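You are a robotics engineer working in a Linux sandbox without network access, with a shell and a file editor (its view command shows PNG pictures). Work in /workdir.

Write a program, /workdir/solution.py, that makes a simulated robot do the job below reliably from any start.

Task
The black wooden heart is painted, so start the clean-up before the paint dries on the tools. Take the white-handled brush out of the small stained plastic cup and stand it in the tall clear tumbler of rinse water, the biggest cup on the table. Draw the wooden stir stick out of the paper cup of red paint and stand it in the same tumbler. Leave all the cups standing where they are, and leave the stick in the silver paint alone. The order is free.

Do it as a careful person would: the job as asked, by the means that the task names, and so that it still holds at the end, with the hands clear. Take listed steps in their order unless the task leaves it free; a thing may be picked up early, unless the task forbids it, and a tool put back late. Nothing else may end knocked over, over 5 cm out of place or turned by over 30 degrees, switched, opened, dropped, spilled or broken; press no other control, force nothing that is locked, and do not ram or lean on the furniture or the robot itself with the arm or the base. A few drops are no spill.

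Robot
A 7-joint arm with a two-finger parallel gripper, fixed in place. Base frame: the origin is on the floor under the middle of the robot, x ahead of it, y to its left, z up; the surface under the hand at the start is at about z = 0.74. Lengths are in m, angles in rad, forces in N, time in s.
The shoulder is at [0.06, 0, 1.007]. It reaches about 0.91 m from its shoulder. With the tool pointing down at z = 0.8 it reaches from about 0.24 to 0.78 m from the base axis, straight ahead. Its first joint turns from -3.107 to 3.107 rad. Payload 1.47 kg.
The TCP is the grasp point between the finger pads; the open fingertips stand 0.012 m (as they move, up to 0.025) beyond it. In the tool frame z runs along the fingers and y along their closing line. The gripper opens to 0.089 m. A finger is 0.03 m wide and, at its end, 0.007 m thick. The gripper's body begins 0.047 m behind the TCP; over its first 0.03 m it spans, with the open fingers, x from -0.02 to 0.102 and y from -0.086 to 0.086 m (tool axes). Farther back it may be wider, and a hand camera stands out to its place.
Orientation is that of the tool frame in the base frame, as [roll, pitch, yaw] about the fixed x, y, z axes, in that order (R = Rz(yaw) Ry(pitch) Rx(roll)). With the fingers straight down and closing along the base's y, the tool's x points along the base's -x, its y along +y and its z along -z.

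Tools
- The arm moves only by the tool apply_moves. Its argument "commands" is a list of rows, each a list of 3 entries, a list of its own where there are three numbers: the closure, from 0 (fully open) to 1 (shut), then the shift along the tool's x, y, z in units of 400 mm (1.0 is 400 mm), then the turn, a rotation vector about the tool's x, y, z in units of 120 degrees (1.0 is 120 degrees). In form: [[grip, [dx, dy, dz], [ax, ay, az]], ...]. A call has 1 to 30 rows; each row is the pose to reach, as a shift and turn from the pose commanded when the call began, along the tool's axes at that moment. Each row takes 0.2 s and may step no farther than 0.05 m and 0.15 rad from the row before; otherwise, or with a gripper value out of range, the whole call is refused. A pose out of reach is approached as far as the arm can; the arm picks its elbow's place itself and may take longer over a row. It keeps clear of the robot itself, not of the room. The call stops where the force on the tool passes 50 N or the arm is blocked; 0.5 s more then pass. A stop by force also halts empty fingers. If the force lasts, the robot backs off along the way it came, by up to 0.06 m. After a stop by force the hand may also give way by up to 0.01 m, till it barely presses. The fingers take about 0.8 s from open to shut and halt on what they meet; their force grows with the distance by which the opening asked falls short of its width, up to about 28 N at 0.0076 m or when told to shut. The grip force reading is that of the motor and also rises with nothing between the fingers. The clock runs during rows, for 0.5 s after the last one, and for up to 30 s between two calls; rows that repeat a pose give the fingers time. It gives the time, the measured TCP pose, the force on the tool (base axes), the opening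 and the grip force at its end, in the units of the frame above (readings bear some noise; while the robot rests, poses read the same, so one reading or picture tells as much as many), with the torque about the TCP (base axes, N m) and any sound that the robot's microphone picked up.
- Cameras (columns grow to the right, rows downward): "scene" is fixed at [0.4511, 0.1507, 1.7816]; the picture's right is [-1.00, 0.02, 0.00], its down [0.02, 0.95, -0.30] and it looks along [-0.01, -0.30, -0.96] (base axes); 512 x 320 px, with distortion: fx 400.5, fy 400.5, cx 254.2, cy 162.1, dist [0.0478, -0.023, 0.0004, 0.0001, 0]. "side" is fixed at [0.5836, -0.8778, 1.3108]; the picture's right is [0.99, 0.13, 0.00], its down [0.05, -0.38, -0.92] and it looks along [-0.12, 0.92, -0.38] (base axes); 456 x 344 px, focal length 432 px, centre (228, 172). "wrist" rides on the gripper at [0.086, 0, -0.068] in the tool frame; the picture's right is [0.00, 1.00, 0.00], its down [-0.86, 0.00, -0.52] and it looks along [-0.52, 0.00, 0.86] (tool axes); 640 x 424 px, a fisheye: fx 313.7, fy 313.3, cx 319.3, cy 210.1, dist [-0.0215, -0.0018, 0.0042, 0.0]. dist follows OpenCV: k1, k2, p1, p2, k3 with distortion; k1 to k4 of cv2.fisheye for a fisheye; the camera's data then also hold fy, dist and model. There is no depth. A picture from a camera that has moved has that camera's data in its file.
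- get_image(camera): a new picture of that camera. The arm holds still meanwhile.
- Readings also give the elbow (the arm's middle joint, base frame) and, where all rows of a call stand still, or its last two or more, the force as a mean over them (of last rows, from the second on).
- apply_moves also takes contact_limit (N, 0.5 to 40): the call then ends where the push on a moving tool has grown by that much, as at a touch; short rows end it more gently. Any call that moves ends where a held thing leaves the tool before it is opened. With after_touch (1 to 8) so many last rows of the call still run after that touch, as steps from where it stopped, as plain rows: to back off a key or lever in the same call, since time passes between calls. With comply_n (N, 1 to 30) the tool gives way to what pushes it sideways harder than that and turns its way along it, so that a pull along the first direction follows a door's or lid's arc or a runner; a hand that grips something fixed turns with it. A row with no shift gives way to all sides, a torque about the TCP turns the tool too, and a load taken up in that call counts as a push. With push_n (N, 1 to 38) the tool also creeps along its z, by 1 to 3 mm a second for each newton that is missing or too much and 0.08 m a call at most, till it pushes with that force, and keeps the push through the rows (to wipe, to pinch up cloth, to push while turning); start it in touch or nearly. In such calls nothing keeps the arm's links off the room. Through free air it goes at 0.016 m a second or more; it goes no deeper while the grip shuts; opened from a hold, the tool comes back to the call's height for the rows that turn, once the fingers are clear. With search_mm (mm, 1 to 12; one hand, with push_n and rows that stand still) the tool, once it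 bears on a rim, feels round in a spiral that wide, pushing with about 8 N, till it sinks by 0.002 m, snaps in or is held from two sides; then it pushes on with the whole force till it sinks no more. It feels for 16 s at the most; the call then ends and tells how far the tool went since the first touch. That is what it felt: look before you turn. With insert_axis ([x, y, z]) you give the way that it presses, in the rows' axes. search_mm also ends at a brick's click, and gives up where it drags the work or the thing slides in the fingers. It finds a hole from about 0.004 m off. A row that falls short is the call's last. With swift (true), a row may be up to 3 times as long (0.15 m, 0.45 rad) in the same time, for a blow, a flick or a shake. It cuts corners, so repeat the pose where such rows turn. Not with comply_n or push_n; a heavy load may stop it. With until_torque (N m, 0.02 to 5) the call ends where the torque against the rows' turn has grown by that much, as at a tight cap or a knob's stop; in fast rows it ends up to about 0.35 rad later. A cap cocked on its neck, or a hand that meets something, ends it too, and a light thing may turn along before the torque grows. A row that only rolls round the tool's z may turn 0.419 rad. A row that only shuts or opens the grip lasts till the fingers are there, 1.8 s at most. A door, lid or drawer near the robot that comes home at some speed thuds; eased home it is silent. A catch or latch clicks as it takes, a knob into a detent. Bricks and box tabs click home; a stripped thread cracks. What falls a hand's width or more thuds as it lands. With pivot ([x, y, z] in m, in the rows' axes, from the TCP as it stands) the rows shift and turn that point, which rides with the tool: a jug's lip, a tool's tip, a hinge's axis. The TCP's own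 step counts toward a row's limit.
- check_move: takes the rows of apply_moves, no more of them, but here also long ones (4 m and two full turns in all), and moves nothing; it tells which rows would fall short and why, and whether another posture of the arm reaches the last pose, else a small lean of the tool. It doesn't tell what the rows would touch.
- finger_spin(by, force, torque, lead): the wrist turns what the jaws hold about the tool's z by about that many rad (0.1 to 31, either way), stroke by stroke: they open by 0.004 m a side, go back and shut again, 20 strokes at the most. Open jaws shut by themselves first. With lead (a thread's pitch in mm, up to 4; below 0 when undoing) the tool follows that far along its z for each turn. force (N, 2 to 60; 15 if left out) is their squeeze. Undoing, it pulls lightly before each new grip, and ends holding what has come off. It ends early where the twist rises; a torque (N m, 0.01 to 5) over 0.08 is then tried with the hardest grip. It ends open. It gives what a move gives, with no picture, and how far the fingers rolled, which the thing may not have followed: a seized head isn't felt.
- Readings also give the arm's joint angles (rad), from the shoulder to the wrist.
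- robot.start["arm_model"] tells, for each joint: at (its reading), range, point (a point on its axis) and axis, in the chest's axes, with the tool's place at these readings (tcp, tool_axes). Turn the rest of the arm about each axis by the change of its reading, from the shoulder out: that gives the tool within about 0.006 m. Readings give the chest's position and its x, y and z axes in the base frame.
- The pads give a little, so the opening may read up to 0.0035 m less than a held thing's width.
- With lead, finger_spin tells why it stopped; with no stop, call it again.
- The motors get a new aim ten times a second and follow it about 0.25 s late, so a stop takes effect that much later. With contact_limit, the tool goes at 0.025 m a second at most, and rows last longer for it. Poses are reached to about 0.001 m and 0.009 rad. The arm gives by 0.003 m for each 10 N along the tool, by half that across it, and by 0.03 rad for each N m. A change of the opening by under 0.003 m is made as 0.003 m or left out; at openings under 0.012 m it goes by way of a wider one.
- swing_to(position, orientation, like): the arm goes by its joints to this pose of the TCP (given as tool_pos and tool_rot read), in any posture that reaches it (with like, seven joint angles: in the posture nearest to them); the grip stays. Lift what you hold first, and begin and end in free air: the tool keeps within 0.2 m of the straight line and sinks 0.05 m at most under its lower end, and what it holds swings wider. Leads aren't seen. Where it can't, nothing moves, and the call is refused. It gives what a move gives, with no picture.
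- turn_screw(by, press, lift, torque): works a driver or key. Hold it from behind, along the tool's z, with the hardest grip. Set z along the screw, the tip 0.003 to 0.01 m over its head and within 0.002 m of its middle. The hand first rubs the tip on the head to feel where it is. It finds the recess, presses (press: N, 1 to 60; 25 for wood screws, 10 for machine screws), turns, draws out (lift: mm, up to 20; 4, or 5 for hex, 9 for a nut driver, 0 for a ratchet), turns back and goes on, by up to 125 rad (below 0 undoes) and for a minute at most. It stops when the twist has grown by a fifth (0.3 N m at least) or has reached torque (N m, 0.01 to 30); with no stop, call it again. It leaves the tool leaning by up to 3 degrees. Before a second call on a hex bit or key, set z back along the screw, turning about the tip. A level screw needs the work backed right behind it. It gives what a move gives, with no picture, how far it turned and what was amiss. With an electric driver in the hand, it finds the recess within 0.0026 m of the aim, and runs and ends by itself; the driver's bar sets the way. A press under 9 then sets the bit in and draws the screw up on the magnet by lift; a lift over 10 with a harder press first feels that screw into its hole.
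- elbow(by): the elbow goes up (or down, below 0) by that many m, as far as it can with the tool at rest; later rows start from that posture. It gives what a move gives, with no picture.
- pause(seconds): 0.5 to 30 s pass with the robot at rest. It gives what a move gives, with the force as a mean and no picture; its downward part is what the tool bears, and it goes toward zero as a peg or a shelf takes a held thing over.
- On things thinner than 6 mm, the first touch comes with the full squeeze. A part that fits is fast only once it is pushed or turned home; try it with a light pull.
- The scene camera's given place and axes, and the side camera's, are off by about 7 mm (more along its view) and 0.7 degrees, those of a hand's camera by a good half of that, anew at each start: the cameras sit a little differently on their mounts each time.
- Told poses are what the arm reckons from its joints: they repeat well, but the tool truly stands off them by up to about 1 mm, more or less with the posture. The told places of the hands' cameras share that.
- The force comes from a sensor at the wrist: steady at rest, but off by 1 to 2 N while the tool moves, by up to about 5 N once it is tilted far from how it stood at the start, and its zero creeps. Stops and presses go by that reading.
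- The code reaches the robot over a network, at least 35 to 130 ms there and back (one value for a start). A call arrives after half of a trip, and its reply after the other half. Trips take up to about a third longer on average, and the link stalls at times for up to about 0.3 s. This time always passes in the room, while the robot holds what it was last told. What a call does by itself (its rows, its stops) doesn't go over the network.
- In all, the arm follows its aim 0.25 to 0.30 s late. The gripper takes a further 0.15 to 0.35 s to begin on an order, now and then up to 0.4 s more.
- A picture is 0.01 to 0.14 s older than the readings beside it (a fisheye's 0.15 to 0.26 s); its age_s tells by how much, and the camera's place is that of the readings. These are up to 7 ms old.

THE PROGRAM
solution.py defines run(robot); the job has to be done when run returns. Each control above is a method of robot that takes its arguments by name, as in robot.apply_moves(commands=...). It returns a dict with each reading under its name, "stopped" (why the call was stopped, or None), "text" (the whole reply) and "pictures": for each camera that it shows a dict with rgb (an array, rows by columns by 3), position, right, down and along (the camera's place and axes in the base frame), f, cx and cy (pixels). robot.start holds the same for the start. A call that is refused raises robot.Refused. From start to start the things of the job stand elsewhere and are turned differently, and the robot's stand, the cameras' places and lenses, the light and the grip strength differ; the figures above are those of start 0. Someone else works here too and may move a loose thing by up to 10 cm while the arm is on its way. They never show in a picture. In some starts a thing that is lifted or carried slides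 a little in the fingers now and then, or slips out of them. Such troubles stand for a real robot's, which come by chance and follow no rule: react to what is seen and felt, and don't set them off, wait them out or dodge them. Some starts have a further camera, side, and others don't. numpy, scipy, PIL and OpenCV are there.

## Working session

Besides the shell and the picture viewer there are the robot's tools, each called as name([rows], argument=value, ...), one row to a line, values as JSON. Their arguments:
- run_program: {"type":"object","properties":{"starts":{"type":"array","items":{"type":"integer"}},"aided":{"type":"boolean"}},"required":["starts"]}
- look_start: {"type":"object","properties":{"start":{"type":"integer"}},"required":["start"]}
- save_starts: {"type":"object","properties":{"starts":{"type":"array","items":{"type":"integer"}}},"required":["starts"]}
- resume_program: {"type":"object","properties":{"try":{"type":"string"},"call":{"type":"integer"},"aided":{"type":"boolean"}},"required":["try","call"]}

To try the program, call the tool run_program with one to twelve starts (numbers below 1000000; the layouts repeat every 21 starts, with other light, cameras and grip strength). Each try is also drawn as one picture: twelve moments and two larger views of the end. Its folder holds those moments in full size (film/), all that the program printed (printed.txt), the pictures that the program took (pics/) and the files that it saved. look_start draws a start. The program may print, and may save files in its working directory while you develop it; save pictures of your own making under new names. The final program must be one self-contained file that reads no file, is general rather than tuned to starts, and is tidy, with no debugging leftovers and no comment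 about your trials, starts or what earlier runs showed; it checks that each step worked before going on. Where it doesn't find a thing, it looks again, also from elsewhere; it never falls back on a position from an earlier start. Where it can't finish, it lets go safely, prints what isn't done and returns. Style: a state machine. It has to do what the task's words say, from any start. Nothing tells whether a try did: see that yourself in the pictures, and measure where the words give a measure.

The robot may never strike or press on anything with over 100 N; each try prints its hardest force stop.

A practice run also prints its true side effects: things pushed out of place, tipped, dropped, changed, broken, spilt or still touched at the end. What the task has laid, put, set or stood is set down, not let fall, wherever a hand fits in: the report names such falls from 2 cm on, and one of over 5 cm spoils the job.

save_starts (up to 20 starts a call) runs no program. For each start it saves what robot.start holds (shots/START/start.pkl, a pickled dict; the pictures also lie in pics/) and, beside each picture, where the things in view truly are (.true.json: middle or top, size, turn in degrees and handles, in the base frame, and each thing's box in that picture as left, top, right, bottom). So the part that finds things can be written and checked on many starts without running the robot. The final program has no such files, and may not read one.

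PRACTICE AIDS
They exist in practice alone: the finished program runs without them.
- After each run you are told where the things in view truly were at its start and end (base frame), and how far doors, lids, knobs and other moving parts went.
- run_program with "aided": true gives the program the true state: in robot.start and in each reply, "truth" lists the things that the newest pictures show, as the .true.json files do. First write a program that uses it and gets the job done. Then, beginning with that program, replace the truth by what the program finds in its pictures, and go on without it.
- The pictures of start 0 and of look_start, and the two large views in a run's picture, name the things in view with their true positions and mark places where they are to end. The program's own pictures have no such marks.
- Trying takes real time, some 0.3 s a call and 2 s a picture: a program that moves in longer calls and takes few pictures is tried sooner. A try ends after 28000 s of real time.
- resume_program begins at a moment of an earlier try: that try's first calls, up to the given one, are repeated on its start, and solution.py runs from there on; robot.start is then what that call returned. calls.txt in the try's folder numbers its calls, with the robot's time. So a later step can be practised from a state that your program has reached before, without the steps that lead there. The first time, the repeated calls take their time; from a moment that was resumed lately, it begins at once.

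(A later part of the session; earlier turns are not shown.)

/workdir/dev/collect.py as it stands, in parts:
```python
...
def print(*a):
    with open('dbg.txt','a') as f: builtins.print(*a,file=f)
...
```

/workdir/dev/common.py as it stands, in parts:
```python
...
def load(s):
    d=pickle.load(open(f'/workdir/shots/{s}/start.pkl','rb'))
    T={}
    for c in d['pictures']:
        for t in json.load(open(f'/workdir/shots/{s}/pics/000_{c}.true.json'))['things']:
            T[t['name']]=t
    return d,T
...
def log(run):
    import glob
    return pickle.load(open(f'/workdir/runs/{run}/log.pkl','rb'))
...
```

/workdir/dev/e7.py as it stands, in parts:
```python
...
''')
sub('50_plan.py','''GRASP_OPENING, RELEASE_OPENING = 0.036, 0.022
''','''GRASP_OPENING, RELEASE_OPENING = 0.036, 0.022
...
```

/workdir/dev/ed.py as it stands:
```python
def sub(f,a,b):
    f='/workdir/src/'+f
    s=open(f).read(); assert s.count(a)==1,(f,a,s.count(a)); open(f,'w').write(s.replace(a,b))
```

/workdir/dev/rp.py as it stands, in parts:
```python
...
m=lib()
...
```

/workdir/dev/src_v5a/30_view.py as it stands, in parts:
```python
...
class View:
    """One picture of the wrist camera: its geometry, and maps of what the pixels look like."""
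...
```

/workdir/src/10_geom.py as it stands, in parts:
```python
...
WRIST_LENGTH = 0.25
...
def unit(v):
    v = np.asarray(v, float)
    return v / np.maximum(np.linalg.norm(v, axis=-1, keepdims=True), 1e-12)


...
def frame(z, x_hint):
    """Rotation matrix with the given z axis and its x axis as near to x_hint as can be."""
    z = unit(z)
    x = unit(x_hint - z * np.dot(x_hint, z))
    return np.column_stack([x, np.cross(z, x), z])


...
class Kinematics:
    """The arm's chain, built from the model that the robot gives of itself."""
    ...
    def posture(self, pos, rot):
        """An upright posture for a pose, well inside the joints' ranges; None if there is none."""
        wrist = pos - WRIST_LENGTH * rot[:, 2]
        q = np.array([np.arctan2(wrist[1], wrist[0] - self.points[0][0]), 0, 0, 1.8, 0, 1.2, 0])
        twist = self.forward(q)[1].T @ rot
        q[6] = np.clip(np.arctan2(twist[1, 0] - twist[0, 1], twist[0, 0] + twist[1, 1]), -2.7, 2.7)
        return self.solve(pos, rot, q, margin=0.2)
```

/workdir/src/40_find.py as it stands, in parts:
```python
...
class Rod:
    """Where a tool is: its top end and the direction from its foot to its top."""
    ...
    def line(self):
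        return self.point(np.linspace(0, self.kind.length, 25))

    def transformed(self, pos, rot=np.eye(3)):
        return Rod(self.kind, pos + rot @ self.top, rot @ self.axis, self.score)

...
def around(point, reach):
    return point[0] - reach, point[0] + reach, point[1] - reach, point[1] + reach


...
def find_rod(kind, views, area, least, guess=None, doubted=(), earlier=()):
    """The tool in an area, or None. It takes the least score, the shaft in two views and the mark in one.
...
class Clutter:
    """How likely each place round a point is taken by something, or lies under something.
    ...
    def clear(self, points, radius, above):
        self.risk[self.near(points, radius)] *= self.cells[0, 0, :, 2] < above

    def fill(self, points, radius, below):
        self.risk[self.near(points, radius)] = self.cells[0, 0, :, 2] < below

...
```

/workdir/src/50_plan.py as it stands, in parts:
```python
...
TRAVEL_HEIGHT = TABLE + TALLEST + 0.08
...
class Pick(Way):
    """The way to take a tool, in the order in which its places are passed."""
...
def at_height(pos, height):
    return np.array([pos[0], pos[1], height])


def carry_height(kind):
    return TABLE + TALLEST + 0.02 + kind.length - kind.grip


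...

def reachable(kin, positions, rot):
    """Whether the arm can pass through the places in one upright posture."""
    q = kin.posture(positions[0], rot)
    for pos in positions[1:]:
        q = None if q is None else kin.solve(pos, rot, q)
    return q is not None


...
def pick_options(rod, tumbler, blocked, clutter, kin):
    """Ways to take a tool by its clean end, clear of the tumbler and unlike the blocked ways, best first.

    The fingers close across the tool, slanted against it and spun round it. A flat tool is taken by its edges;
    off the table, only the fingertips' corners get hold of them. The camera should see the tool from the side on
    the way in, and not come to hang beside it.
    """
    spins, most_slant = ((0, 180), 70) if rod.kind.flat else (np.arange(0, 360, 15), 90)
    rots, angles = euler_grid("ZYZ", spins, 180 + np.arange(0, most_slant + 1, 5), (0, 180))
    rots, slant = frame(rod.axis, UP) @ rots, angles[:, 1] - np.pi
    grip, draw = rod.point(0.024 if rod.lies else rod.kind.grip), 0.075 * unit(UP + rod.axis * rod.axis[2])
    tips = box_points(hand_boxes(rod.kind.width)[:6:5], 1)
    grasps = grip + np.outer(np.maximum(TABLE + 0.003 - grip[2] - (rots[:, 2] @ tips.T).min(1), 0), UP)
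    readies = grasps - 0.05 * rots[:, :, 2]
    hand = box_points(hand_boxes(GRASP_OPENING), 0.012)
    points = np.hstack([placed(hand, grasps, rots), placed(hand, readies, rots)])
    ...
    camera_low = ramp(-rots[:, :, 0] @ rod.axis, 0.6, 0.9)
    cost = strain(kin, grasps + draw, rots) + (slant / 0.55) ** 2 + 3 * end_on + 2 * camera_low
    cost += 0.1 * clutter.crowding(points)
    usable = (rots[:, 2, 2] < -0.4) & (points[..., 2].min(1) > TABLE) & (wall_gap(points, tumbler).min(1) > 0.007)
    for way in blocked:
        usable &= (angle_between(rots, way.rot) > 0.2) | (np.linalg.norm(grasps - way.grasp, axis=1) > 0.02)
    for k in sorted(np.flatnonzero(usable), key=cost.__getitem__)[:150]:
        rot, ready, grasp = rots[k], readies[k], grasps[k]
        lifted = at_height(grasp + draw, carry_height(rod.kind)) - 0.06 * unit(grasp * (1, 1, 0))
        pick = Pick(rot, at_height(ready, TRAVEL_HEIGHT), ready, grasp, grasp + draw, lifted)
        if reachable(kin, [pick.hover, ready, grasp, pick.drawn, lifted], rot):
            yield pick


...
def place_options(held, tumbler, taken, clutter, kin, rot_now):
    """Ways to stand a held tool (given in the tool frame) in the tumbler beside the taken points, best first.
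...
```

View /workdir/v/b054.png

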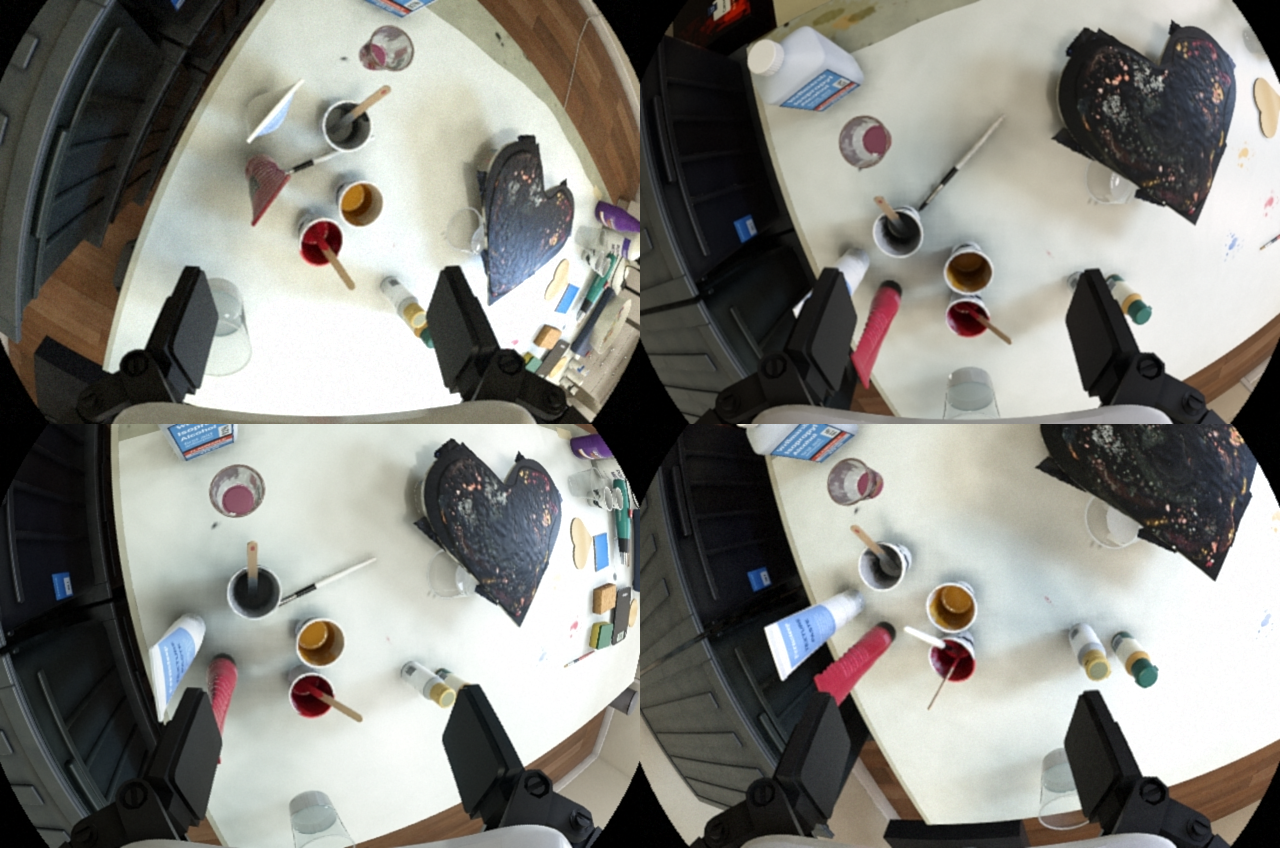

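```bash
cd /workdir/dev && cat rp.py && python3 - <<'E'
from ed import sub
sub('50_plan.py','(np.arange(0, 360, 15), 90)','(np.arange(0, 360, 15), 115 if rod.lies else 90)')
E
cd .. && python3 dev/build.py && cd dev && cat > u6.py <<'E'
import sys,pickle,glob,time
from rp import *
import numpy as np
from itertools import islice
st=pickle.load(open(sorted(glob.glob('/workdir/shots/*/start.pkl'))[0],'rb')); kin=m.Kinematics(st)
TS=[np.array([x,y,0.74]) for x,y in [(0.229,-0.063),(0.296,-0.009),(0.354,-0.1),(0.48,-0.072),(0.383,-0.243),(0.417,-0.539),(0.408,-0.625),(0.287,-0.147)]]
for run in sys.argv[1:]:
    L=pickle.load(open('/workdir/runs/%s/log.pkl'%run,'rb'))
    i=max(i for i,p in enumerate(L) if p['tag']=='locate'); j=max(k for k in range(1,i) if L[k]['tag']=='survey' and L[k-1]['tag']!='survey')
    views=[m.View(p,*p['tool'],p['grip'],L[i]['shift']) for p in L[j:i+1]]
    rod=m.find_rod(m.BRUSH,views[-4:],m.around(L[i]['rod'][0],0.16),0.3,m.Rod(m.BRUSH,*L[i]['rod'])); tumbler=L[i]['tumbler']
    cl=m.Clutter(views,rod.top); cl.clear(rod.line(),0.012,rod.top[2]-0.04); cl.fill([tumbler],m.RIM_RADIUS+0.01,m.TABLE+0.12)
    P=list(islice(m.pick_options(rod,tumbler,[],cl,kin),4))
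    print(run,rod.top.round(3),rod.axis.round(2),[(np.degrees(np.arccos(-p.rot[:,2]@rod.axis)).round(),p.rot[:,0].round(1).tolist()) for p in P])
    for p in P[:2]:
        held=rod.transformed(-p.rot.T@p.grasp,p.rot.T); out=[]
        for T in [tumbler]+TS:
            c=m.Clutter(views,T); c.clear([T],m.RIM_RADIUS+0.03,m.TABLE)
            if T is not tumbler: c.risk[:]=0
            pl=next(m.place_options(held,T,[],c,kin,p.rot),None)
            out.append(None if pl is None else (int(np.degrees(np.arccos(-pl.rot[2,2]))),int(1000*(pl.down+pl.rot@held.foot-T)[2])))
        print('    ',out)
E
python3 u6.py 054_start165 054_start168 054_start157 054_start160 054_start155
```

```text
from common import *
import glob
from scipy.spatial.transform import Rotation
m=lib()
def pics(run):
    out=[]
    for f in sorted(glob.glob(f'/workdir/runs/{run}/pics/*_wrist.json'))[1:]:
        p=json.load(open(f)); p['rgb']=cv2.imread(f[:-5]+'.png')[...,::-1].copy(); p['n']=int(os.path.basename(f)[:3])
        A=np.array([p['right'],p['down'],p['along']])
        C=np.array([[0,1,0],[-0.857,0,-0.515],[-0.515,0,0.857]])
        rot=Rotation.from_matrix(A.T@C).as_matrix(); p['tool']=(np.array(p['position'])-rot@m.CAMERA_IN_TOOL,rot)
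        out.append(p)
    return out
054_start165 [ 0.809 -0.304  0.738] [ 0.52 -0.84 -0.11] []
054_start168 [ 0.73  -0.257  0.742] [ 0.29 -0.96 -0.01] [(np.float64(105.0), [0.3, -0.9, 0.3]), (np.float64(110.0), [0.3, -0.9, 0.3]), (np.float64(115.0), [0.3, -0.9, 0.4]), (np.float64(105.0), [-0.3, 0.9, -0.3])]
     [(82, -4), (82, -4), (82, -4), (82, -4), (82, -4), (82, -4), (82, -4), (82, -4), (82, -4)]
     [(88, -4), (96, -4), (88, -4), (88, -4), (88, -4), (88, -4), (88, -4), (88, -4), (88, -4)]
054_start157 [ 0.779 -0.153  0.76 ] [ 0.75 -0.64  0.17] [(np.float64(90.0), [0.8, -0.6, 0.2]), (np.float64(95.0), [0.7, -0.6, 0.3]), (np.float64(90.0), [-0.8, 0.6, -0.2]), (np.float64(100.0), [0.7, -0.6, 0.3])]
     [(75, -4), (75, -4), (75, -4), (75, -4), (75, -4), (75, -4), (75, -4), (75, -4), (75, -4)]
     [(80, -4), (80, -4), (80, -4), (80, -4), (80, -4), (80, -4), (80, -4), (80, -4), (80, -4)]
054_start160 [ 0.669 -0.281  0.743] [ 0.65 -0.76  0.  ] [(np.float64(90.0), [-0.7, 0.8, -0.0]), (np.float64(95.0), [-0.7, 0.8, -0.1]), (np.float64(100.0), [-0.6, 0.7, -0.2]), (np.float64(100.0), [0.6, -0.7, 0.2])]
     [(75, -4), (75, -4), (75, -4), (75, -4), (75, -4), (75, -4), (75, -4), (75, -4), (75, -4)]
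     [(80, -4), (80, -4), (80, -4), (80, -4), (80, -4), (80, -4), (80, -4), (80, -4), (80, -4)]
054_start155 [ 0.583 -0.066  0.744] [ 0.99 -0.16 -0.04] [(np.float64(85.0), [1.0, -0.2, -0.1]), (np.float64(90.0), [1.0, -0.2, -0.0]), (np.float64(80.0), [1.0, -0.2, -0.2]), (np.float64(95.0), [1.0, -0.2, 0.1])]
     [(71, -4), (71, -4), (71, -4), (71, -4), (71, -4), (71, -4), (71, -4), (71, -4), (71, -4)]
     [(75, -4), (75, -4), (75, -4), (75, -4), (75, -4), (75, -4), (75, -4), (75, -4), (75, -4)]
```

```bash
cd /workdir/dev && cp ../src/50_plan.py /tmp/50_plan_before.py && python3 - <<'E'
from ed import sub
sub('50_plan.py','''def reachable(kin''','''def overhead(kin, pos, rot, height):
    """The place at a height over pos, drawn toward the robot as far as the arm's reach asks."""
    span = at_height(pos, height) - WRIST_LENGTH * rot[:, 2] - kin.points[0]
    excess = np.hypot(*span[:2]) - np.sqrt(0.73 ** 2 - span[2] ** 2)
    return at_height(pos, height) - max(excess, 0) * unit(span * (1, 1, 0))


def reachable(kin''')
sub('50_plan.py','''        lifted = at_height(grasp + draw, carry_height(rod.kind)) - 0.06 * unit(grasp * (1, 1, 0))
        pick = Pick(rot, at_height(ready, TRAVEL_HEIGHT), ready''','''        lifted = overhead(kin, grasp + draw - 0.06 * unit(grasp * (1, 1, 0)), rot, carry_height(rod.kind))
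        pick = Pick(rot, overhead(kin, ready, rot, TRAVEL_HEIGHT), ready''')
E
cd .. && python3 dev/build.py && cd dev && python3 u6.py 054_start165 054_start168; python3 - <<'E'
from rp import *
import pickle,glob
st=pickle.load(open(sorted(glob.glob('/workdir/shots/*/start.pkl'))[0],'rb')); kin=m.Kinematics(st)
rot=m.frame(np.array([0.3,0,-1.]),np.array([1.,0,0]))
for x in np.arange(0.76,0.88,0.005):
    p=np.array([x,0,1.01]); print(round(np.linalg.norm(p-0.25*rot[:,2]-kin.points[0]),3),kin.posture(p,rot) is not None,end='; ')
E
```

```text
054_start165 [ 0.809 -0.304  0.738] [ 0.52 -0.84 -0.11] []
054_start168 [ 0.73  -0.257  0.742] [ 0.29 -0.96 -0.01] [(np.float64(105.0), [0.3, -0.9, 0.3]), (np.float64(110.0), [0.3, -0.9, 0.3]), (np.float64(115.0), [0.3, -0.9, 0.4]), (np.float64(105.0), [-0.3, 0.9, -0.3])]
     [(82, -4), (82, -4), (82, -4), (82, -4), (82, -4), (82, -4), (82, -4), (82, -4), (82, -4)]
     [(88, -4), (96, -4), (88, -4), (88, -4), (88, -4), (88, -4), (88, -4), (88, -4), (88, -4)]
0.673 True; 0.678 True; 0.683 True; 0.687 True; 0.692 True; 0.697 True; 0.701 True; 0.706 True; 0.711 True; 0.716 True; 0.72 False; 0.725 False; 0.73 False; 0.734 False; 0.739 False; 0.744 False; 0.749 False; 0.753 False; 0.758 False; 0.763 False; 0.767 False; 0.772 False; 0.777 False; 0.782 False; 
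```

```bash
cd /workdir/dev && sed -i 's/np.sqrt(0.73 \*\* 2 - span/np.sqrt(0.71 ** 2 - span/' ../src/50_plan.py && cd .. && python3 dev/build.py && cd dev && python3 u6.py 054_start165 054_start168 && cat > u7.py <<'E'
import sys,pickle,glob,importlib.util
from rp import *
from itertools import islice
sp=importlib.util.spec_from_file_location('old','/workdir/dev/solution_v4.py'); old=importlib.util.module_from_spec(sp); sys.modules['old']=old; sp.loader.exec_module(old)
st=pickle.load(open(sorted(glob.glob('/workdir/shots/*/start.pkl'))[0],'rb'))
for s in (152,155,157,160,165,168):
    L=pickle.load(open('/workdir/runs/054_start%d/log.pkl'%s,'rb'))
    i=min(i for i,p in enumerate(L) if p['tag']=='approach'); out=[]
    for M in (old,m):
        kin=M.Kinematics(st); views=[M.View(p,*p['tool'],p['grip'],L[i]['shift']) for p in L[:i]]
        rod=M.Rod(M.BRUSH,*L[i]['rod']); T=L[i]['tumbler']
        cl=M.Clutter(views,rod.top); cl.clear(rod.line(),0.012+0.025*rod.axis[2],min(rod.top[2]-0.04,M.TABLE+0.065)); cl.fill([T],0.053,M.TABLE+0.12)
        p=next(M.pick_options(rod,T,[],cl,kin)); print(s,M.__name__,p.rot[:,2].round(2),p.rot[:,0].round(2),(p.hover-p.ready).round(3),(p.lifted-p.drawn).round(3))
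E
python3 u7.py
```

```text
054_start165 [ 0.809 -0.304  0.738] [ 0.52 -0.84 -0.11] []
054_start168 [ 0.73  -0.257  0.742] [ 0.29 -0.96 -0.01] [(np.float64(90.0), [-0.3, 1.0, 0.0]), (np.float64(95.0), [-0.3, 1.0, -0.1]), (np.float64(100.0), [0.3, -0.9, 0.2]), (np.float64(105.0), [0.3, -0.9, 0.3])]
     [(75, -4), (75, -4), (75, -4), (75, -4), (75, -4), (75, -4), (75, -4), (75, -4), (75, -4)]
     [(80, -4), (80, -4), (80, -4), (80, -4), (80, -4), (80, -4), (80, -4), (80, -4), (80, -4)]
152 old [ 0.5  -0.13 -0.86] [-0.71 -0.63 -0.32] [0.    0.    0.096] [-0.06   0.003  0.143]
152 m [ 0.5  -0.13 -0.86] [-0.71 -0.63 -0.32] [0.    0.    0.096] [-0.06   0.003  0.143]
155 old [ 0.5  -0.12 -0.86] [-0.7  -0.65 -0.32] [0.    0.    0.098] [-0.06  -0.001  0.145]
155 m [ 0.5  -0.12 -0.86] [-0.7  -0.65 -0.32] [0.    0.    0.098] [-0.06  -0.001  0.145]
157 old [ 0.5  -0.14 -0.86] [-0.71 -0.63 -0.31] [0.    0.    0.098] [-0.06   0.003  0.146]
157 m [ 0.5  -0.14 -0.86] [-0.71 -0.63 -0.31] [0.    0.    0.098] [-0.06   0.003  0.146]
160 old [ 0.36 -0.24 -0.9 ] [-0.79 -0.59 -0.16] [0.    0.    0.098] [-0.06  -0.001  0.148]
160 m [ 0.36 -0.24 -0.9 ] [-0.79 -0.59 -0.16] [0.    0.    0.098] [-0.06  -0.001  0.148]
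165 old [ 0.29 -0.32 -0.9 ] [-0.82 -0.57 -0.07] [0.    0.    0.102] [-0.06   0.006  0.152]
165 m [ 0.29 -0.32 -0.9 ] [-0.82 -0.57 -0.07] [-0.004 -0.     0.102] [-0.06   0.006  0.152]
168 old [ 0.3  -0.29 -0.91] [-0.81 -0.58 -0.08] [0.  0.  0.1] [-0.06   0.003  0.151]
168 m [ 0.3  -0.29 -0.91] [-0.81 -0.58 -0.08] [-0.003 -0.     0.1  ] [-0.06   0.003  0.151]
```

```bash
cd /workdir && sed -i 's/115 if rod.lies else 90/125 if rod.lies else 90/' src/50_plan.py && python3 dev/build.py && cd dev && python3 u6.py 054_start165
```

```text
054_start165 [ 0.809 -0.304  0.738] [ 0.52 -0.84 -0.11] [(np.float64(120.0), [0.5, -0.8, 0.4]), (np.float64(125.0), [0.5, -0.7, 0.5]), (np.float64(120.0), [-0.5, 0.8, -0.4]), (np.float64(125.0), [-0.5, 0.7, -0.5])]
     [(98, 12), (98, 12), (98, 12), (98, 12), (98, 12), (98, 12), (98, 12), (98, 12), (98, 12)]
     [(103, 20), (103, 20), (103, 20), (103, 20), (103, 20), (103, 20), (103, 20), (103, 20), (103, 20)]
```

```bash
cd /workdir && sed -i 's/125 if rod.lies else 90/110 if rod.lies else 90/' src/50_plan.py && python3 dev/build.py shim slip5
```

```text
(no output)
```

run_program(starts=[157,168,153,159,162,164,166,169], aided=true)

```text
start 157: the program ran to its end; ended at 95 s after 55 calls; force stops 0; side effects: none; picture: runs/055_start157/film.png
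truly, at the start (base frame, m): art brush middle [0.872, -0.067, 0.814], turned 179.0 degrees; rinse cup middle [0.48, -0.072, 0.795], turned -118.0 degrees; red stir stick middle [0.627, -0.154, 0.791], turned -20.0 degrees; gold paint flip lid middle [0.582, -0.354, 0.836], turned to -0.0 degrees (shut 0.0, open 150.0); pearl paint flip lid middle [0.607, -0.298, 0.836], turned to -0.0 degrees (shut 0.0, open 150.0); gold paint cap middle [0.582, -0.354, 0.824], turned -1.0 degrees
truly, at the end (base frame, m): art brush middle [0.562, -0.112, 0.744], turned 122.0 degrees; rinse cup middle [0.48, -0.072, 0.795], turned -118.0 degrees; red stir stick middle [0.627, -0.154, 0.791], turned -20.0 degrees; red paint tube middle [0.673, -0.04, 0.83], turned 173.0 degrees; pearl paint flip lid middle [0.607, -0.298, 0.836], turned to -0.0 degrees (shut 0.0, open 150.0); texture paste tube middle [0.73, -0.011, 0.837], turned 169.0 degrees; pearl paint cap middle [0.607, -0.298, 0.824], turned -5.0 degrees; red paint cup middle [0.635, -0.139, 0.768], turned -6.0 degrees; gold paint cup middle [0.697, -0.158, 0.768], turned -10.0 degrees; gold paint flip lid middle [0.582, -0.354, 0.836], turned to -0.0 degrees (shut 0.0, open 150.0); tube cap middle [0.673, -0.04, 0.751], turned 173.0 degrees; pearl paint bottle middle [0.607, -0.298, 0.784], turned -5.0 degrees; gold paint cap middle [0.582, -0.354, 0.824], turned -1.0 degrees; silver stir stick middle [0.782, -0.096, 0.791], turned 87.0 degrees; silver paint cup middle [0.764, -0.095, 0.768], turned -14.0 degrees; tube cap middle [0.73, -0.011, 0.754], turned 169.0 degrees
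truly, parts that move: gold paint flip lid turns from 0 (shut) to 150 (open) degrees: -0 at the start, -0 to -0 on the way, -0 at the end; pearl paint flip lid turns from 0 (shut) to 150 (open) degrees: -0 at the start, -0 to -0 on the way, -0 at the end
The brush slipped out of the fingers; looking for it.
Leaving the brush: it is out of reach.
NOT DONE: the stir stick is not seen standing in the tumbler.
NOT DONE: the brush is not seen standing in the tumbler.

start 168: the program ran to its end; ended at 149 s after 82 calls; force stops 0; side effects: none; picture: runs/055_start168/film.png
truly, at the start (base frame, m): art brush middle [0.822, -0.067, 0.814], turned 179.0 degrees; rinse cup middle [0.346, -0.113, 0.795], turned -153.0 degrees; red stir stick middle [0.577, -0.154, 0.791], turned -20.0 degrees; gold paint flip lid middle [0.532, -0.354, 0.836], turned to -0.0 degrees (shut 0.0, open 150.0); pearl paint flip lid middle [0.557, -0.298, 0.836], turned to -0.0 degrees (shut 0.0, open 150.0); gold paint cap middle [0.532, -0.354, 0.824], turned -1.0 degrees; pearl paint cap middle [0.557, -0.298, 0.824], turned -5.0 degrees; gold paint bottle middle [0.532, -0.354, 0.784], turned -1.0 degrees; pearl paint bottle middle [0.557, -0.298, 0.784], turned -5.0 degrees; red paint cup middle [0.585, -0.139, 0.768], turned -6.0 degrees
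truly, at the end (base frame, m): art brush middle [0.333, -0.13, 0.818], turned 170.0 degrees; rinse cup middle [0.346, -0.113, 0.795], turned -153.0 degrees; red stir stick middle [0.577, -0.154, 0.791], turned -20.0 degrees; red paint tube middle [0.623, -0.04, 0.83], turned 173.0 degrees; pearl paint flip lid middle [0.557, -0.298, 0.836], turned to -0.0 degrees (shut 0.0, open 150.0); red paint cup middle [0.585, -0.139, 0.768], turned -6.0 degrees; pearl paint cap middle [0.557, -0.298, 0.824], turned -5.0 degrees; gold paint flip lid middle [0.532, -0.354, 0.836], turned to -0.0 degrees (shut 0.0, open 150.0); gold paint cap middle [0.532, -0.354, 0.824], turned -1.0 degrees; pearl paint bottle middle [0.557, -0.298, 0.784], turned -5.0 degrees; tube cap middle [0.623, -0.04, 0.751], turned 173.0 degrees; texture paste tube middle [0.68, -0.011, 0.837], turned 169.0 degrees
truly, parts that move: gold paint flip lid turns from 0 (shut) to 150 (open) degrees: -0 at the start, -0 to -0 on the way, -0 at the end; pearl paint flip lid turns from 0 (shut) to 150 (open) degrees: -0 at the start, -0 to -0 on the way, -0 at the end
The brush slipped out of the fingers; looking for it.
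NOT DONE: the stir stick is not seen standing in the tumbler.
The brush stands in the tumbler.

start 153: the program ran to its end; ended at 160 s after 82 calls; force stops 0; side effects: none; picture: runs/055_start153/film.png
truly, at the start (base frame, m): art brush middle [0.822, -0.017, 0.814], turned 179.0 degrees; rinse cup middle [0.366, -0.083, 0.795], turned -12.0 degrees; red stir stick middle [0.577, -0.104, 0.791], turned -20.0 degrees; red paint tube middle [0.623, 0.01, 0.83], turned 173.0 degrees; texture paste tube middle [0.68, 0.039, 0.837], turned 169.0 degrees
truly, at the end (base frame, m): art brush middle [0.355, -0.062, 0.82], turned -125.0 degrees; rinse cup middle [0.366, -0.083, 0.795], turned -12.0 degrees; red stir stick middle [0.577, -0.104, 0.791], turned -20.0 degrees; pearl paint flip lid middle [0.557, -0.248, 0.836], turned to -0.0 degrees (shut 0.0, open 150.0); pearl paint cap middle [0.557, -0.248, 0.824], turned -5.0 degrees; gold paint flip lid middle [0.532, -0.304, 0.836], turned to -0.0 degrees (shut 0.0, open 150.0); gold paint cap middle [0.532, -0.304, 0.824], turned -1.0 degrees; pearl paint bottle middle [0.557, -0.248, 0.784], turned -5.0 degrees; red paint cup middle [0.585, -0.089, 0.768], turned -6.0 degrees; gold paint bottle middle [0.532, -0.304, 0.784], turned -1.0 degrees; red paint tube middle [0.623, 0.01, 0.83], turned 173.0 degrees; gold paint cup middle [0.647, -0.108, 0.768], turned -10.0 degrees; tube cap middle [0.623, 0.01, 0.751], turned 173.0 degrees; texture paste tube middle [0.68, 0.039, 0.837], turned 169.0 degrees
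truly, parts that move: pearl paint flip lid turns from 0 (shut) to 150 (open) degrees: -0 at the start, -0 to -0 on the way, -0 at the end; gold paint flip lid turns from 0 (shut) to 150 (open) degrees: -0 at the start, -0 to -0 on the way, -0 at the end
The brush slipped out of the fingers; looking for it.
NOT DONE: the stir stick is not seen standing in the tumbler.
The brush stands in the tumbler.

start 159: the program ran to its end; ended at 390 s after 189 calls; force stops 0; side effects: white brush was dropped, not set down; picture: runs/055_start159/film.png
truly, at the start (base frame, m): art brush middle [0.822, -0.017, 0.814], turned 179.0 degrees; rinse cup middle [0.354, -0.1, 0.795], turned 53.0 degrees; red stir stick middle [0.577, -0.104, 0.791], turned -20.0 degrees; gold paint flip lid middle [0.532, -0.304, 0.836], turned to -0.0 degrees (shut 0.0, open 150.0); gold paint cap middle [0.532, -0.304, 0.824], turned -1.0 degrees; pearl paint flip lid middle [0.557, -0.248, 0.836], turned to -0.0 degrees (shut 0.0, open 150.0); pearl paint cap middle [0.557, -0.248, 0.824], turned -5.0 degrees; gold paint bottle middle [0.532, -0.304, 0.784], turned -1.0 degrees; pearl paint bottle middle [0.557, -0.248, 0.784], turned -5.0 degrees
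truly, at the end (base frame, m): art brush middle [0.579, -0.046, 0.744], turned 122.0 degrees; rinse cup middle [0.354, -0.1, 0.795], turned 53.0 degrees; red stir stick middle [0.577, -0.104, 0.791], turned -20.0 degrees; red paint tube middle [0.623, 0.01, 0.83], turned 173.0 degrees; texture paste tube middle [0.68, 0.039, 0.837], turned 169.0 degrees; red paint cup middle [0.585, -0.089, 0.768], turned -6.0 degrees; tube cap middle [0.68, 0.039, 0.754], turned 169.0 degrees; silver stir stick middle [0.732, -0.046, 0.791], turned 87.0 degrees; gold paint cup middle [0.647, -0.108, 0.768], turned -10.0 degrees; silver paint cup middle [0.714, -0.045, 0.768], turned -14.0 degrees; pearl paint flip lid middle [0.557, -0.248, 0.836], turned to -0.0 degrees (shut 0.0, open 150.0); pearl paint cap middle [0.557, -0.248, 0.824], turned -5.0 degrees; pearl paint bottle middle [0.557, -0.248, 0.784], turned -5.0 degrees; gold paint flip lid middle [0.532, -0.304, 0.836], turned to -0.0 degrees (shut 0.0, open 150.0); gold paint cap middle [0.532, -0.304, 0.824], turned -1.0 degrees; stained cup middle [0.822, -0.043, 0.771], turned -21.0 degrees
truly, parts that move: gold paint flip lid turns from 0 (shut) to 150 (open) degrees: -0 at the start, -0 to -0 on the way, -0 at the end; pearl paint flip lid turns from 0 (shut) to 150 (open) degrees: -0 at the start, -0 to -0 on the way, -0 at the end
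The brush slipped out of the fingers; looking for it.
Leaving the brush: too many attempts.
NOT DONE: the stir stick is not seen standing in the tumbler.
NOT DONE: the brush is not seen standing in the tumbler.

start 162: the program ran to its end; ended at 86 s after 51 calls; force stops 0; side effects: none; picture: runs/055_start162/film.png
truly, at the start (base frame, m): art brush middle [0.872, -0.067, 0.814], turned 179.0 degrees; rinse cup middle [0.424, -0.132, 0.795], turned 4.0 degrees; red stir stick middle [0.627, -0.154, 0.791], turned -20.0 degrees; red paint tube middle [0.673, -0.04, 0.83], turned 173.0 degrees
truly, at the end (base frame, m): art brush middle [0.776, -0.178, 0.744], turned -143.0 degrees; rinse cup middle [0.424, -0.132, 0.795], turned 4.0 degrees; red stir stick middle [0.627, -0.154, 0.791], turned -20.0 degrees; silver stir stick middle [0.782, -0.097, 0.791], turned 87.0 degrees; texture paste tube middle [0.73, -0.011, 0.837], turned 169.0 degrees; red paint tube middle [0.673, -0.04, 0.83], turned 173.0 degrees; gold paint cup middle [0.697, -0.158, 0.768], turned -10.0 degrees; pearl paint flip lid middle [0.607, -0.298, 0.836], turned to -0.0 degrees (shut 0.0, open 150.0); alcohol bottle cap middle [0.963, -0.06, 0.902], turned -77.0 degrees; silver paint cup middle [0.764, -0.095, 0.768], turned -14.0 degrees; pearl paint cap middle [0.607, -0.298, 0.824], turned -5.0 degrees; red paint cup middle [0.635, -0.139, 0.768], turned -6.0 degrees; stained cup middle [0.871, -0.092, 0.771], turned -21.0 degrees; gold paint flip lid middle [0.582, -0.354, 0.836], turned to -0.0 degrees (shut 0.0, open 150.0); pearl paint bottle middle [0.607, -0.298, 0.784], turned -5.0 degrees; tube cap middle [0.673, -0.04, 0.751], turned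 173.0 degrees
truly, parts that move: pearl paint flip lid turns from 0 (shut) to 150 (open) degrees: -0 at the start, -0 to -0 on the way, -0 at the end; gold paint flip lid turns from 0 (shut) to 150 (open) degrees: -0 at the start, -0 to -0 on the way, -0 at the end
The brush slipped out of the fingers; looking for it.
Leaving the brush: it is out of reach.
NOT DONE: the stir stick is not seen standing in the tumbler.
NOT DONE: the brush is not seen standing in the tumbler.

start 164: the program ran to its end; ended at 152 s after 82 calls; force stops 0; side effects: none; picture: runs/055_start164/film.png
truly, at the start (base frame, m): art brush middle [0.822, -0.117, 0.814], turned 179.0 degrees; rinse cup middle [0.408, -0.625, 0.795], turned -163.0 degrees; red stir stick middle [0.577, -0.204, 0.791], turned -20.0 degrees; gold paint flip lid middle [0.532, -0.404, 0.836], turned to -0.0 degrees (shut 0.0, open 150.0); gold paint cap middle [0.532, -0.404, 0.824], turned -1.0 degrees; pearl paint flip lid middle [0.557, -0.348, 0.836], turned to -0.0 degrees (shut 0.0, open 150.0); pearl paint cap middle [0.557, -0.348, 0.824], turned -5.0 degrees; gold paint bottle middle [0.532, -0.404, 0.784], turned -1.0 degrees
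truly, at the end (base frame, m): art brush middle [0.397, -0.634, 0.813], turned 32.0 degrees; rinse cup middle [0.408, -0.625, 0.795], turned -163.0 degrees; red stir stick middle [0.577, -0.204, 0.791], turned -20.0 degrees; gold paint flip lid middle [0.532, -0.404, 0.836], turned to -0.0 degrees (shut 0.0, open 150.0); gold paint cap middle [0.532, -0.404, 0.824], turned -1.0 degrees; gold paint bottle middle [0.532, -0.404, 0.784], turned -1.0 degrees; pearl paint flip lid middle [0.557, -0.348, 0.836], turned to -0.0 degrees (shut 0.0, open 150.0); pearl paint cap middle [0.557, -0.348, 0.824], turned -5.0 degrees; craft brush middle [0.448, -0.878, 0.744], turned 180.0 degrees; pearl paint bottle middle [0.557, -0.348, 0.784], turned -5.0 degrees; portion cup middle [0.691, -0.549, 0.766], turned 157.0 degrees; portion cup middle [0.694, -0.421, 0.766], turned 161.0 degrees
truly, parts that move: gold paint flip lid turns from 0 (shut) to 150 (open) degrees: -0 at the start, -0 to -0 on the way, -0 at the end; pearl paint flip lid turns from 0 (shut) to 150 (open) degrees: -0 at the start, -0 to -0 on the way, -0 at the end
The brush slipped out of the fingers; looking for it.
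NOT DONE: the stir stick is not seen standing in the tumbler.
The brush stands in the tumbler.

start 166: the program ran to its end; ended at 240 s after 137 calls; force stops 0; side effects: none; picture: runs/055_start166/film.png
truly, at the start (base frame, m): art brush middle [0.822, -0.117, 0.814], turned 179.0 degrees; rinse cup middle [0.417, -0.539, 0.795], turned 153.0 degrees; red stir stick middle [0.577, -0.204, 0.791], turned -20.0 degrees; pearl paint flip lid middle [0.557, -0.348, 0.836], turned to -0.0 degrees (shut 0.0, open 150.0); pearl paint cap middle [0.557, -0.348, 0.824], turned -5.0 degrees; gold paint flip lid middle [0.532, -0.404, 0.836], turned to -0.0 degrees (shut 0.0, open 150.0); gold paint cap middle [0.532, -0.404, 0.824], turned -1.0 degrees; red paint tube middle [0.623, -0.09, 0.83], turned 173.0 degrees; red paint cup middle [0.585, -0.189, 0.768], turned -6.0 degrees; pearl paint bottle middle [0.557, -0.348, 0.784], turned -5.0 degrees; gold paint bottle middle [0.532, -0.404, 0.784], turned -1.0 degrees
truly, at the end (base frame, m): art brush middle [0.417, -0.551, 0.812], turned -18.0 degrees; rinse cup middle [0.417, -0.539, 0.795], turned 153.0 degrees; red stir stick middle [0.577, -0.204, 0.791], turned -20.0 degrees; gold paint flip lid middle [0.532, -0.404, 0.836], turned to -0.0 degrees (shut 0.0, open 150.0); gold paint cap middle [0.532, -0.404, 0.824], turned -1.0 degrees; pearl paint flip lid middle [0.557, -0.347, 0.836], turned to -0.0 degrees (shut 0.0, open 150.0); pearl paint cap middle [0.557, -0.347, 0.824], turned -4.0 degrees; gold paint bottle middle [0.532, -0.404, 0.784], turned -1.0 degrees; pearl paint bottle middle [0.557, -0.347, 0.784], turned -4.0 degrees; portion cup middle [0.695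, -0.421, 0.766], turned 162.0 degrees; portion cup middle [0.692, -0.549, 0.766], turned 157.0 degrees; red paint cup middle [0.585, -0.189, 0.768], turned -6.0 degrees
truly, parts that move: pearl paint flip lid turns from 0 (shut) to 150 (open) degrees: -0 at the start, -0 to -0 on the way, -0 at the end; gold paint flip lid turns from 0 (shut) to 150 (open) degrees: -0 at the start, -0 to -0 on the way, -0 at the end
The brush slipped out of the fingers; looking for it.
The brush slipped out of the fingers; looking for it.
NOT DONE: the stir stick is not seen standing in the tumbler.
The brush stands in the tumbler.

start 169: the program ran to its end; ended at 165 s after 93 calls; force stops 0; side effects: none; picture: runs/055_start169/film.png
truly, at the start (base frame, m): art brush middle [0.822, -0.117, 0.814], turned 179.0 degrees; rinse cup middle [0.309, -0.179, 0.795], turned -164.0 degrees; red stir stick middle [0.577, -0.204, 0.791], turned -20.0 degrees; pearl paint flip lid middle [0.557, -0.348, 0.836], turned to -0.0 degrees (shut 0.0, open 150.0); pearl paint cap middle [0.557, -0.348, 0.824], turned -5.0 degrees; gold paint flip lid middle [0.532, -0.404, 0.836], turned to -0.0 degrees (shut 0.0, open 150.0); gold paint cap middle [0.532, -0.404, 0.824], turned -1.0 degrees; pearl paint bottle middle [0.557, -0.348, 0.784], turned -5.0 degrees; gold paint bottle middle [0.532, -0.404, 0.784], turned -1.0 degrees; red paint cup middle [0.585, -0.189, 0.768], turned -6.0 degrees; red paint tube middle [0.623, -0.09, 0.83], turned 173.0 degrees; gold paint cup middle [0.647, -0.208, 0.768], turned -10.0 degrees; texture paste tube middle [0.68, -0.061, 0.837], turned 169.0 degrees
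truly, at the end (base frame, m): art brush middle [0.289, -0.19, 0.819], turned -174.0 degrees; rinse cup middle [0.309, -0.179, 0.795], turned -164.0 degrees; red stir stick middle [0.578, -0.205, 0.791], turned -20.0 degrees; red paint tube middle [0.623, -0.09, 0.83], turned 173.0 degrees; red paint cup middle [0.587, -0.189, 0.768], turned -6.0 degrees; pearl paint flip lid middle [0.557, -0.348, 0.836], turned to -0.0 degrees (shut 0.0, open 150.0); pearl paint cap middle [0.557, -0.348, 0.824], turned -5.0 degrees; gold paint flip lid middle [0.532, -0.404, 0.836], turned to -0.0 degrees (shut 0.0, open 150.0); gold paint cap middle [0.532, -0.404, 0.824], turned -1.0 degrees; tube cap middle [0.623, -0.09, 0.751], turned 173.0 degrees; pearl paint bottle middle [0.557, -0.348, 0.784], turned -5.0 degrees
truly, parts that move: pearl paint flip lid turns from 0 (shut) to 150 (open) degrees: -0 at the start, -0 to -0 on the way, -0 at the end; gold paint flip lid turns from 0 (shut) to 150 (open) degrees: -0 at the start, -0 to -0 on the way, -0 at the end
The brush slipped out of the fingers; looking for it.
NOT DONE: the stir stick is not seen standing in the tumbler.
The brush stands in the tumbler.
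```

```bash
cd /workdir && ls; ls src dev; wc -l src/*.py; cat dev/build.py
```

```text
dev
pics
runs
shots
solution.py
src
start0
v
dev:
a.py
b.py
base.py
bench.py
build.py
c.py
collect.py
common.py
d.py
dragtest.py
drop_collect.py
e.py
e5.py
e6.py
e7.py
ed.py
f.py
fake.py
g.py
h.py
l.py
mkconf.py
peek.py
pinch.py
pinch2.py
pinch3.py
pinch4.py
pinch5.py
probe.py
rp.py
s.sh
shim.py
shuttle.py
slides.py
slip.py
slip2.py
slip3.py
slip4.py
slip5.py
solution_v1.py
solution_v2.py
solution_v4.py
src_015
src_pinchshift
src_v1
src_v2
src_v3
src_v4
src_v5a
t.py
t10.py
t11.py
t12.py
t13.py
t14.py
t15.py
t16.py
t17.py
t18.py
t19.py
t2.py
t20.py
t21.py
t22.py
t23.py
t3.py
t4.py
t5.py
t6.py
t7.py
t8.py
t9.py
u1.py
u2.py
u3.py
u4.py
u5.py
u6.py
u7.py

src:
10_geom.py
20_arm.py
30_view.py
40_find.py
50_plan.py
60_job.py
   99 src/10_geom.py
   99 src/20_arm.py
  145 src/30_view.py
  307 src/40_find.py
  212 src/50_plan.py
  343 src/60_job.py
 1205 total
import glob,sys
src='\n\n'.join(open(f).read() for f in sorted(glob.glob('/workdir/src/*.py')))
src=src.replace('"""\n\n\nfrom coll','"""\nfrom coll')
for extra in sys.argv[1:]: src+='\n\n'+open('/workdir/dev/%s.py'%extra).read()
open('/workdir/solution.py','w').write(src); compile(src,'s','exec')
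```

```bash
cd /workdir && cat src/10_geom.py src/20_arm.py
```

```text
"""Stand the red paint's stir stick and the white-handled brush in the tumbler of rinse water.

The wrist camera looks over the table from several places. The tumbler is found by the circles of its rim and its
water, each tool as a line in space on which the pictures agree. A state machine (Job) then takes the tools in
turn: it measures one from close by, draws it out by its clean end, lowers it into the tumbler by touch, lets go
and looks whether it stands there. A step that fails leads back to looking. Lengths are in m, in the base frame.
"""
from collections import Counter
from dataclasses import dataclass, replace
from enum import Enum, auto
from functools import cached_property
from itertools import islice

import cv2
import numpy as np
from scipy import ndimage, optimize
from scipy.spatial.transform import Rotation


# ----- Geometry -----

TABLE = 0.74
UP = np.array([0.0, 0.0, 1.0])
OPEN_WIDTH = 0.089
WRIST_LENGTH = 0.25
CAMERA_IN_TOOL = np.array([0.086, 0.0, -0.068])


def unit(v):
    v = np.asarray(v, float)
    return v / np.maximum(np.linalg.norm(v, axis=-1, keepdims=True), 1e-12)


def turn(axis, angle):
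    return Rotation.from_rotvec(np.asarray(axis, float) * angle).as_matrix()


def frame(z, x_hint):
    """Rotation matrix with the given z axis and its x axis as near to x_hint as can be."""
    z = unit(z)
    x = unit(x_hint - z * np.dot(x_hint, z))
    return np.column_stack([x, np.cross(z, x), z])


def heading(angle):
    return np.stack([np.cos(angle), np.sin(angle), np.zeros_like(angle)], -1)


def angle_between(rot_a, rot_b):
    return np.arccos(np.clip((np.sum(rot_a * rot_b, axis=(-2, -1)) - 1) / 2, -1, 1))


class Kinematics:
    """The arm's chain, built from the model that the robot gives of itself."""

    def __init__(self, start):
        model = start["arm_model"]
        chest, axes = np.array(start["chest position"]), np.array(start["chest axes"]).T
        self.at = np.array(model["at"])
        self.low, self.high = np.array(model["range"]).T
        self.low[3] = 0.52  # a bent elbow keeps some reach in hand
        self.points = np.array(model["point"]) @ axes.T + chest
        self.axes = unit(np.array(model["axis"]) @ axes.T)
        self.tcp = axes @ model["tcp"] + chest
        self.tool = Rotation.from_matrix(axes @ np.array(model["tool_axes"]).T).as_matrix()

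    def forward(self, q):
        """TCP position and rotation, and each joint's point and axis."""
        steps = Rotation.from_rotvec(self.axes * (q - self.at)[:, None]).as_matrix()
        rot, shift, points, axes = np.eye(3), np.zeros(3), [], []
        for point, axis, step in zip(self.points, self.axes, steps):
            points.append(rot @ point + shift)
            axes.append(rot @ axis)
            rot = rot @ step
            shift = points[-1] - rot @ point
        return rot @ self.tcp + shift, rot @ self.tool, np.array(points), np.array(axes)

    def solve(self, pos, rot, q, margin=0.08):
        """Joint angles for a pose, reached from q with the elbow drawn upward; None if out of reach."""
        q = np.array(q, float)
        for _ in range(40):
            p, r, points, axes = self.forward(q)
            error = np.r_[pos - p, 0.3 * Rotation.from_matrix(rot @ r.T).as_rotvec()]
            if np.linalg.norm(error) < 5e-4:
                return q
            jacobian = np.vstack([np.cross(axes, p - points).T, 0.3 * axes.T])
            inverse = jacobian.T @ np.linalg.inv(jacobian @ jacobian.T + 2e-4 * np.eye(6))
            pull = np.array([0, 0, -2 * min(np.linalg.norm(error), 0.1) * q[2], 0, 0, 0, 0])
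            step = inverse @ error + pull - inverse @ (jacobian @ pull)
            q = np.clip(q + step / max(1, np.abs(step).max() / 0.4), self.low + margin, self.high - margin)
        return None

    def posture(self, pos, rot):
        """An upright posture for a pose, well inside the joints' ranges; None if there is none."""
        wrist = pos - WRIST_LENGTH * rot[:, 2]
        q = np.array([np.arctan2(wrist[1], wrist[0] - self.points[0][0]), 0, 0, 1.8, 0, 1.2, 0])
        twist = self.forward(q)[1].T @ rot
        q[6] = np.clip(np.arctan2(twist[1, 0] - twist[0, 1], twist[0, 0] + twist[1, 1]), -2.7, 2.7)
        return self.solve(pos, rot, q, margin=0.2)
# ----- Moving the arm -----

class Arm:
    """Moves of the tool in the base frame, each checked against the readings."""

    def __init__(self, robot):
        self.robot = robot
        self.reading = robot.start
        self.kin = Kinematics(robot.start)
        self.opening = min(self.width, OPEN_WIDTH)  # as last asked

    pos = property(lambda self: np.array(self.reading["tool_pos"], float))
    rot = property(lambda self: Rotation.from_euler("xyz", self.reading["tool_rot"]).as_matrix())
    joints = property(lambda self: np.array(self.reading["joint angles"], float))
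    width = property(lambda self: self.reading["grip_width"])
    squeeze = property(lambda self: self.reading["gripper_force"])
    holding = property(lambda self: self.width > 0.0007 and self.squeeze > 0.25)

    def row(self, pos, rot):
        shift = self.rot.T @ (pos - self.pos) / 0.4
        spin = Rotation.from_matrix(self.rot.T @ rot).as_rotvec() / np.radians(120)
        return [1 - self.opening / OPEN_WIDTH, shift.tolist(), spin.tolist()]

    def command(self, control, **arguments):
        """Run one of the robot's controls and keep its readings; False if it is refused."""
        try:
            self.reading = control(**arguments)
        except self.robot.Refused:
            return False
        return True

    def is_at(self, pos, rot):
        return np.linalg.norm(self.pos - pos) < 0.005 and angle_between(self.rot, rot) < 0.04

    def move(self, poses, step=0.04, **options):
        """Go through the poses in straight lines; True if the last one is reached."""
        path = between((self.pos, self.rot), poses, step, 0.12)
        for first in range(0, len(path), 30):
            part = path[first:first + 30]
            accepted = self.command(self.robot.apply_moves, commands=[self.row(*pose) for pose in part], **options)
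            if not accepted or self.reading["stopped"] or not self.is_at(*part[-1]):
                return False
        return True

    def can_move(self, poses):
        try:
            return "would fall short" not in self.robot.check_move(commands=[self.row(*pose) for pose in poses])
        except self.robot.Refused:
            return False

    def swing(self, pos, rot, like):
        """Go by the joints through free air, into the posture nearest to the given one."""
        angles = Rotation.from_matrix(rot).as_euler("xyz").tolist()
        self.command(self.robot.swing_to, position=pos.tolist(), orientation=angles, like=like.tolist())
        return self.is_at(pos, rot)

    def travel(self, pos, rot):
        """Swing to a pose in an upright posture, by way of one halfway if need be; True if it is reached."""
        like = self.kin.posture(pos, rot)
        if like is None:
            return False
        if self.swing(pos, rot, like):
            return True
        halfway = (self.joints + like) / 2
        via, via_rot, _, _ = self.kin.forward(halfway)
        via[2] = max(via[2], pos[2], self.pos[2])
        return np.abs(like - halfway).max() > 0.7 and self.swing(via, via_rot, halfway) and self.swing(pos, rot, like)

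    def set_opening(self, opening):
        self.opening = opening
        self.command(self.robot.apply_moves, commands=[self.row(self.pos, self.rot)] * 2)

    def grip(self):
        """Shut the fingers; True if something is between them."""
        self.set_opening(0)
        return self.holding

    def pinch(self, width):
        """Close on thin edges by feel, too lightly to squeeze them out of the fingertips; True if they are felt."""
        opening = width - 0.001
        for _ in range(10):
            self.set_opening(opening + 0.006)
            self.set_opening(opening)
            if self.width < width + 0.0005:
                if 1.7 < self.squeeze < 6:
                    return True
                opening += 0.00015 * np.sign(self.squeeze - 3)
        return False


def between(start, poses, step, turn_step):
    """The way from start through the poses, cut into short steps."""
    path, (p0, r0) = [], start
    for p1, r1 in poses:
        spin = Rotation.from_matrix(r0.T @ r1).as_rotvec()
        n = int(max(1, np.ceil(np.linalg.norm(p1 - p0) / step), np.ceil(np.linalg.norm(spin) / turn_step)))
        path += [(p0 + (p1 - p0) * k / n, r0 @ turn(spin, k / n)) for k in range(1, n + 1)]
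        p0, r0 = p1, r1
    return path
```

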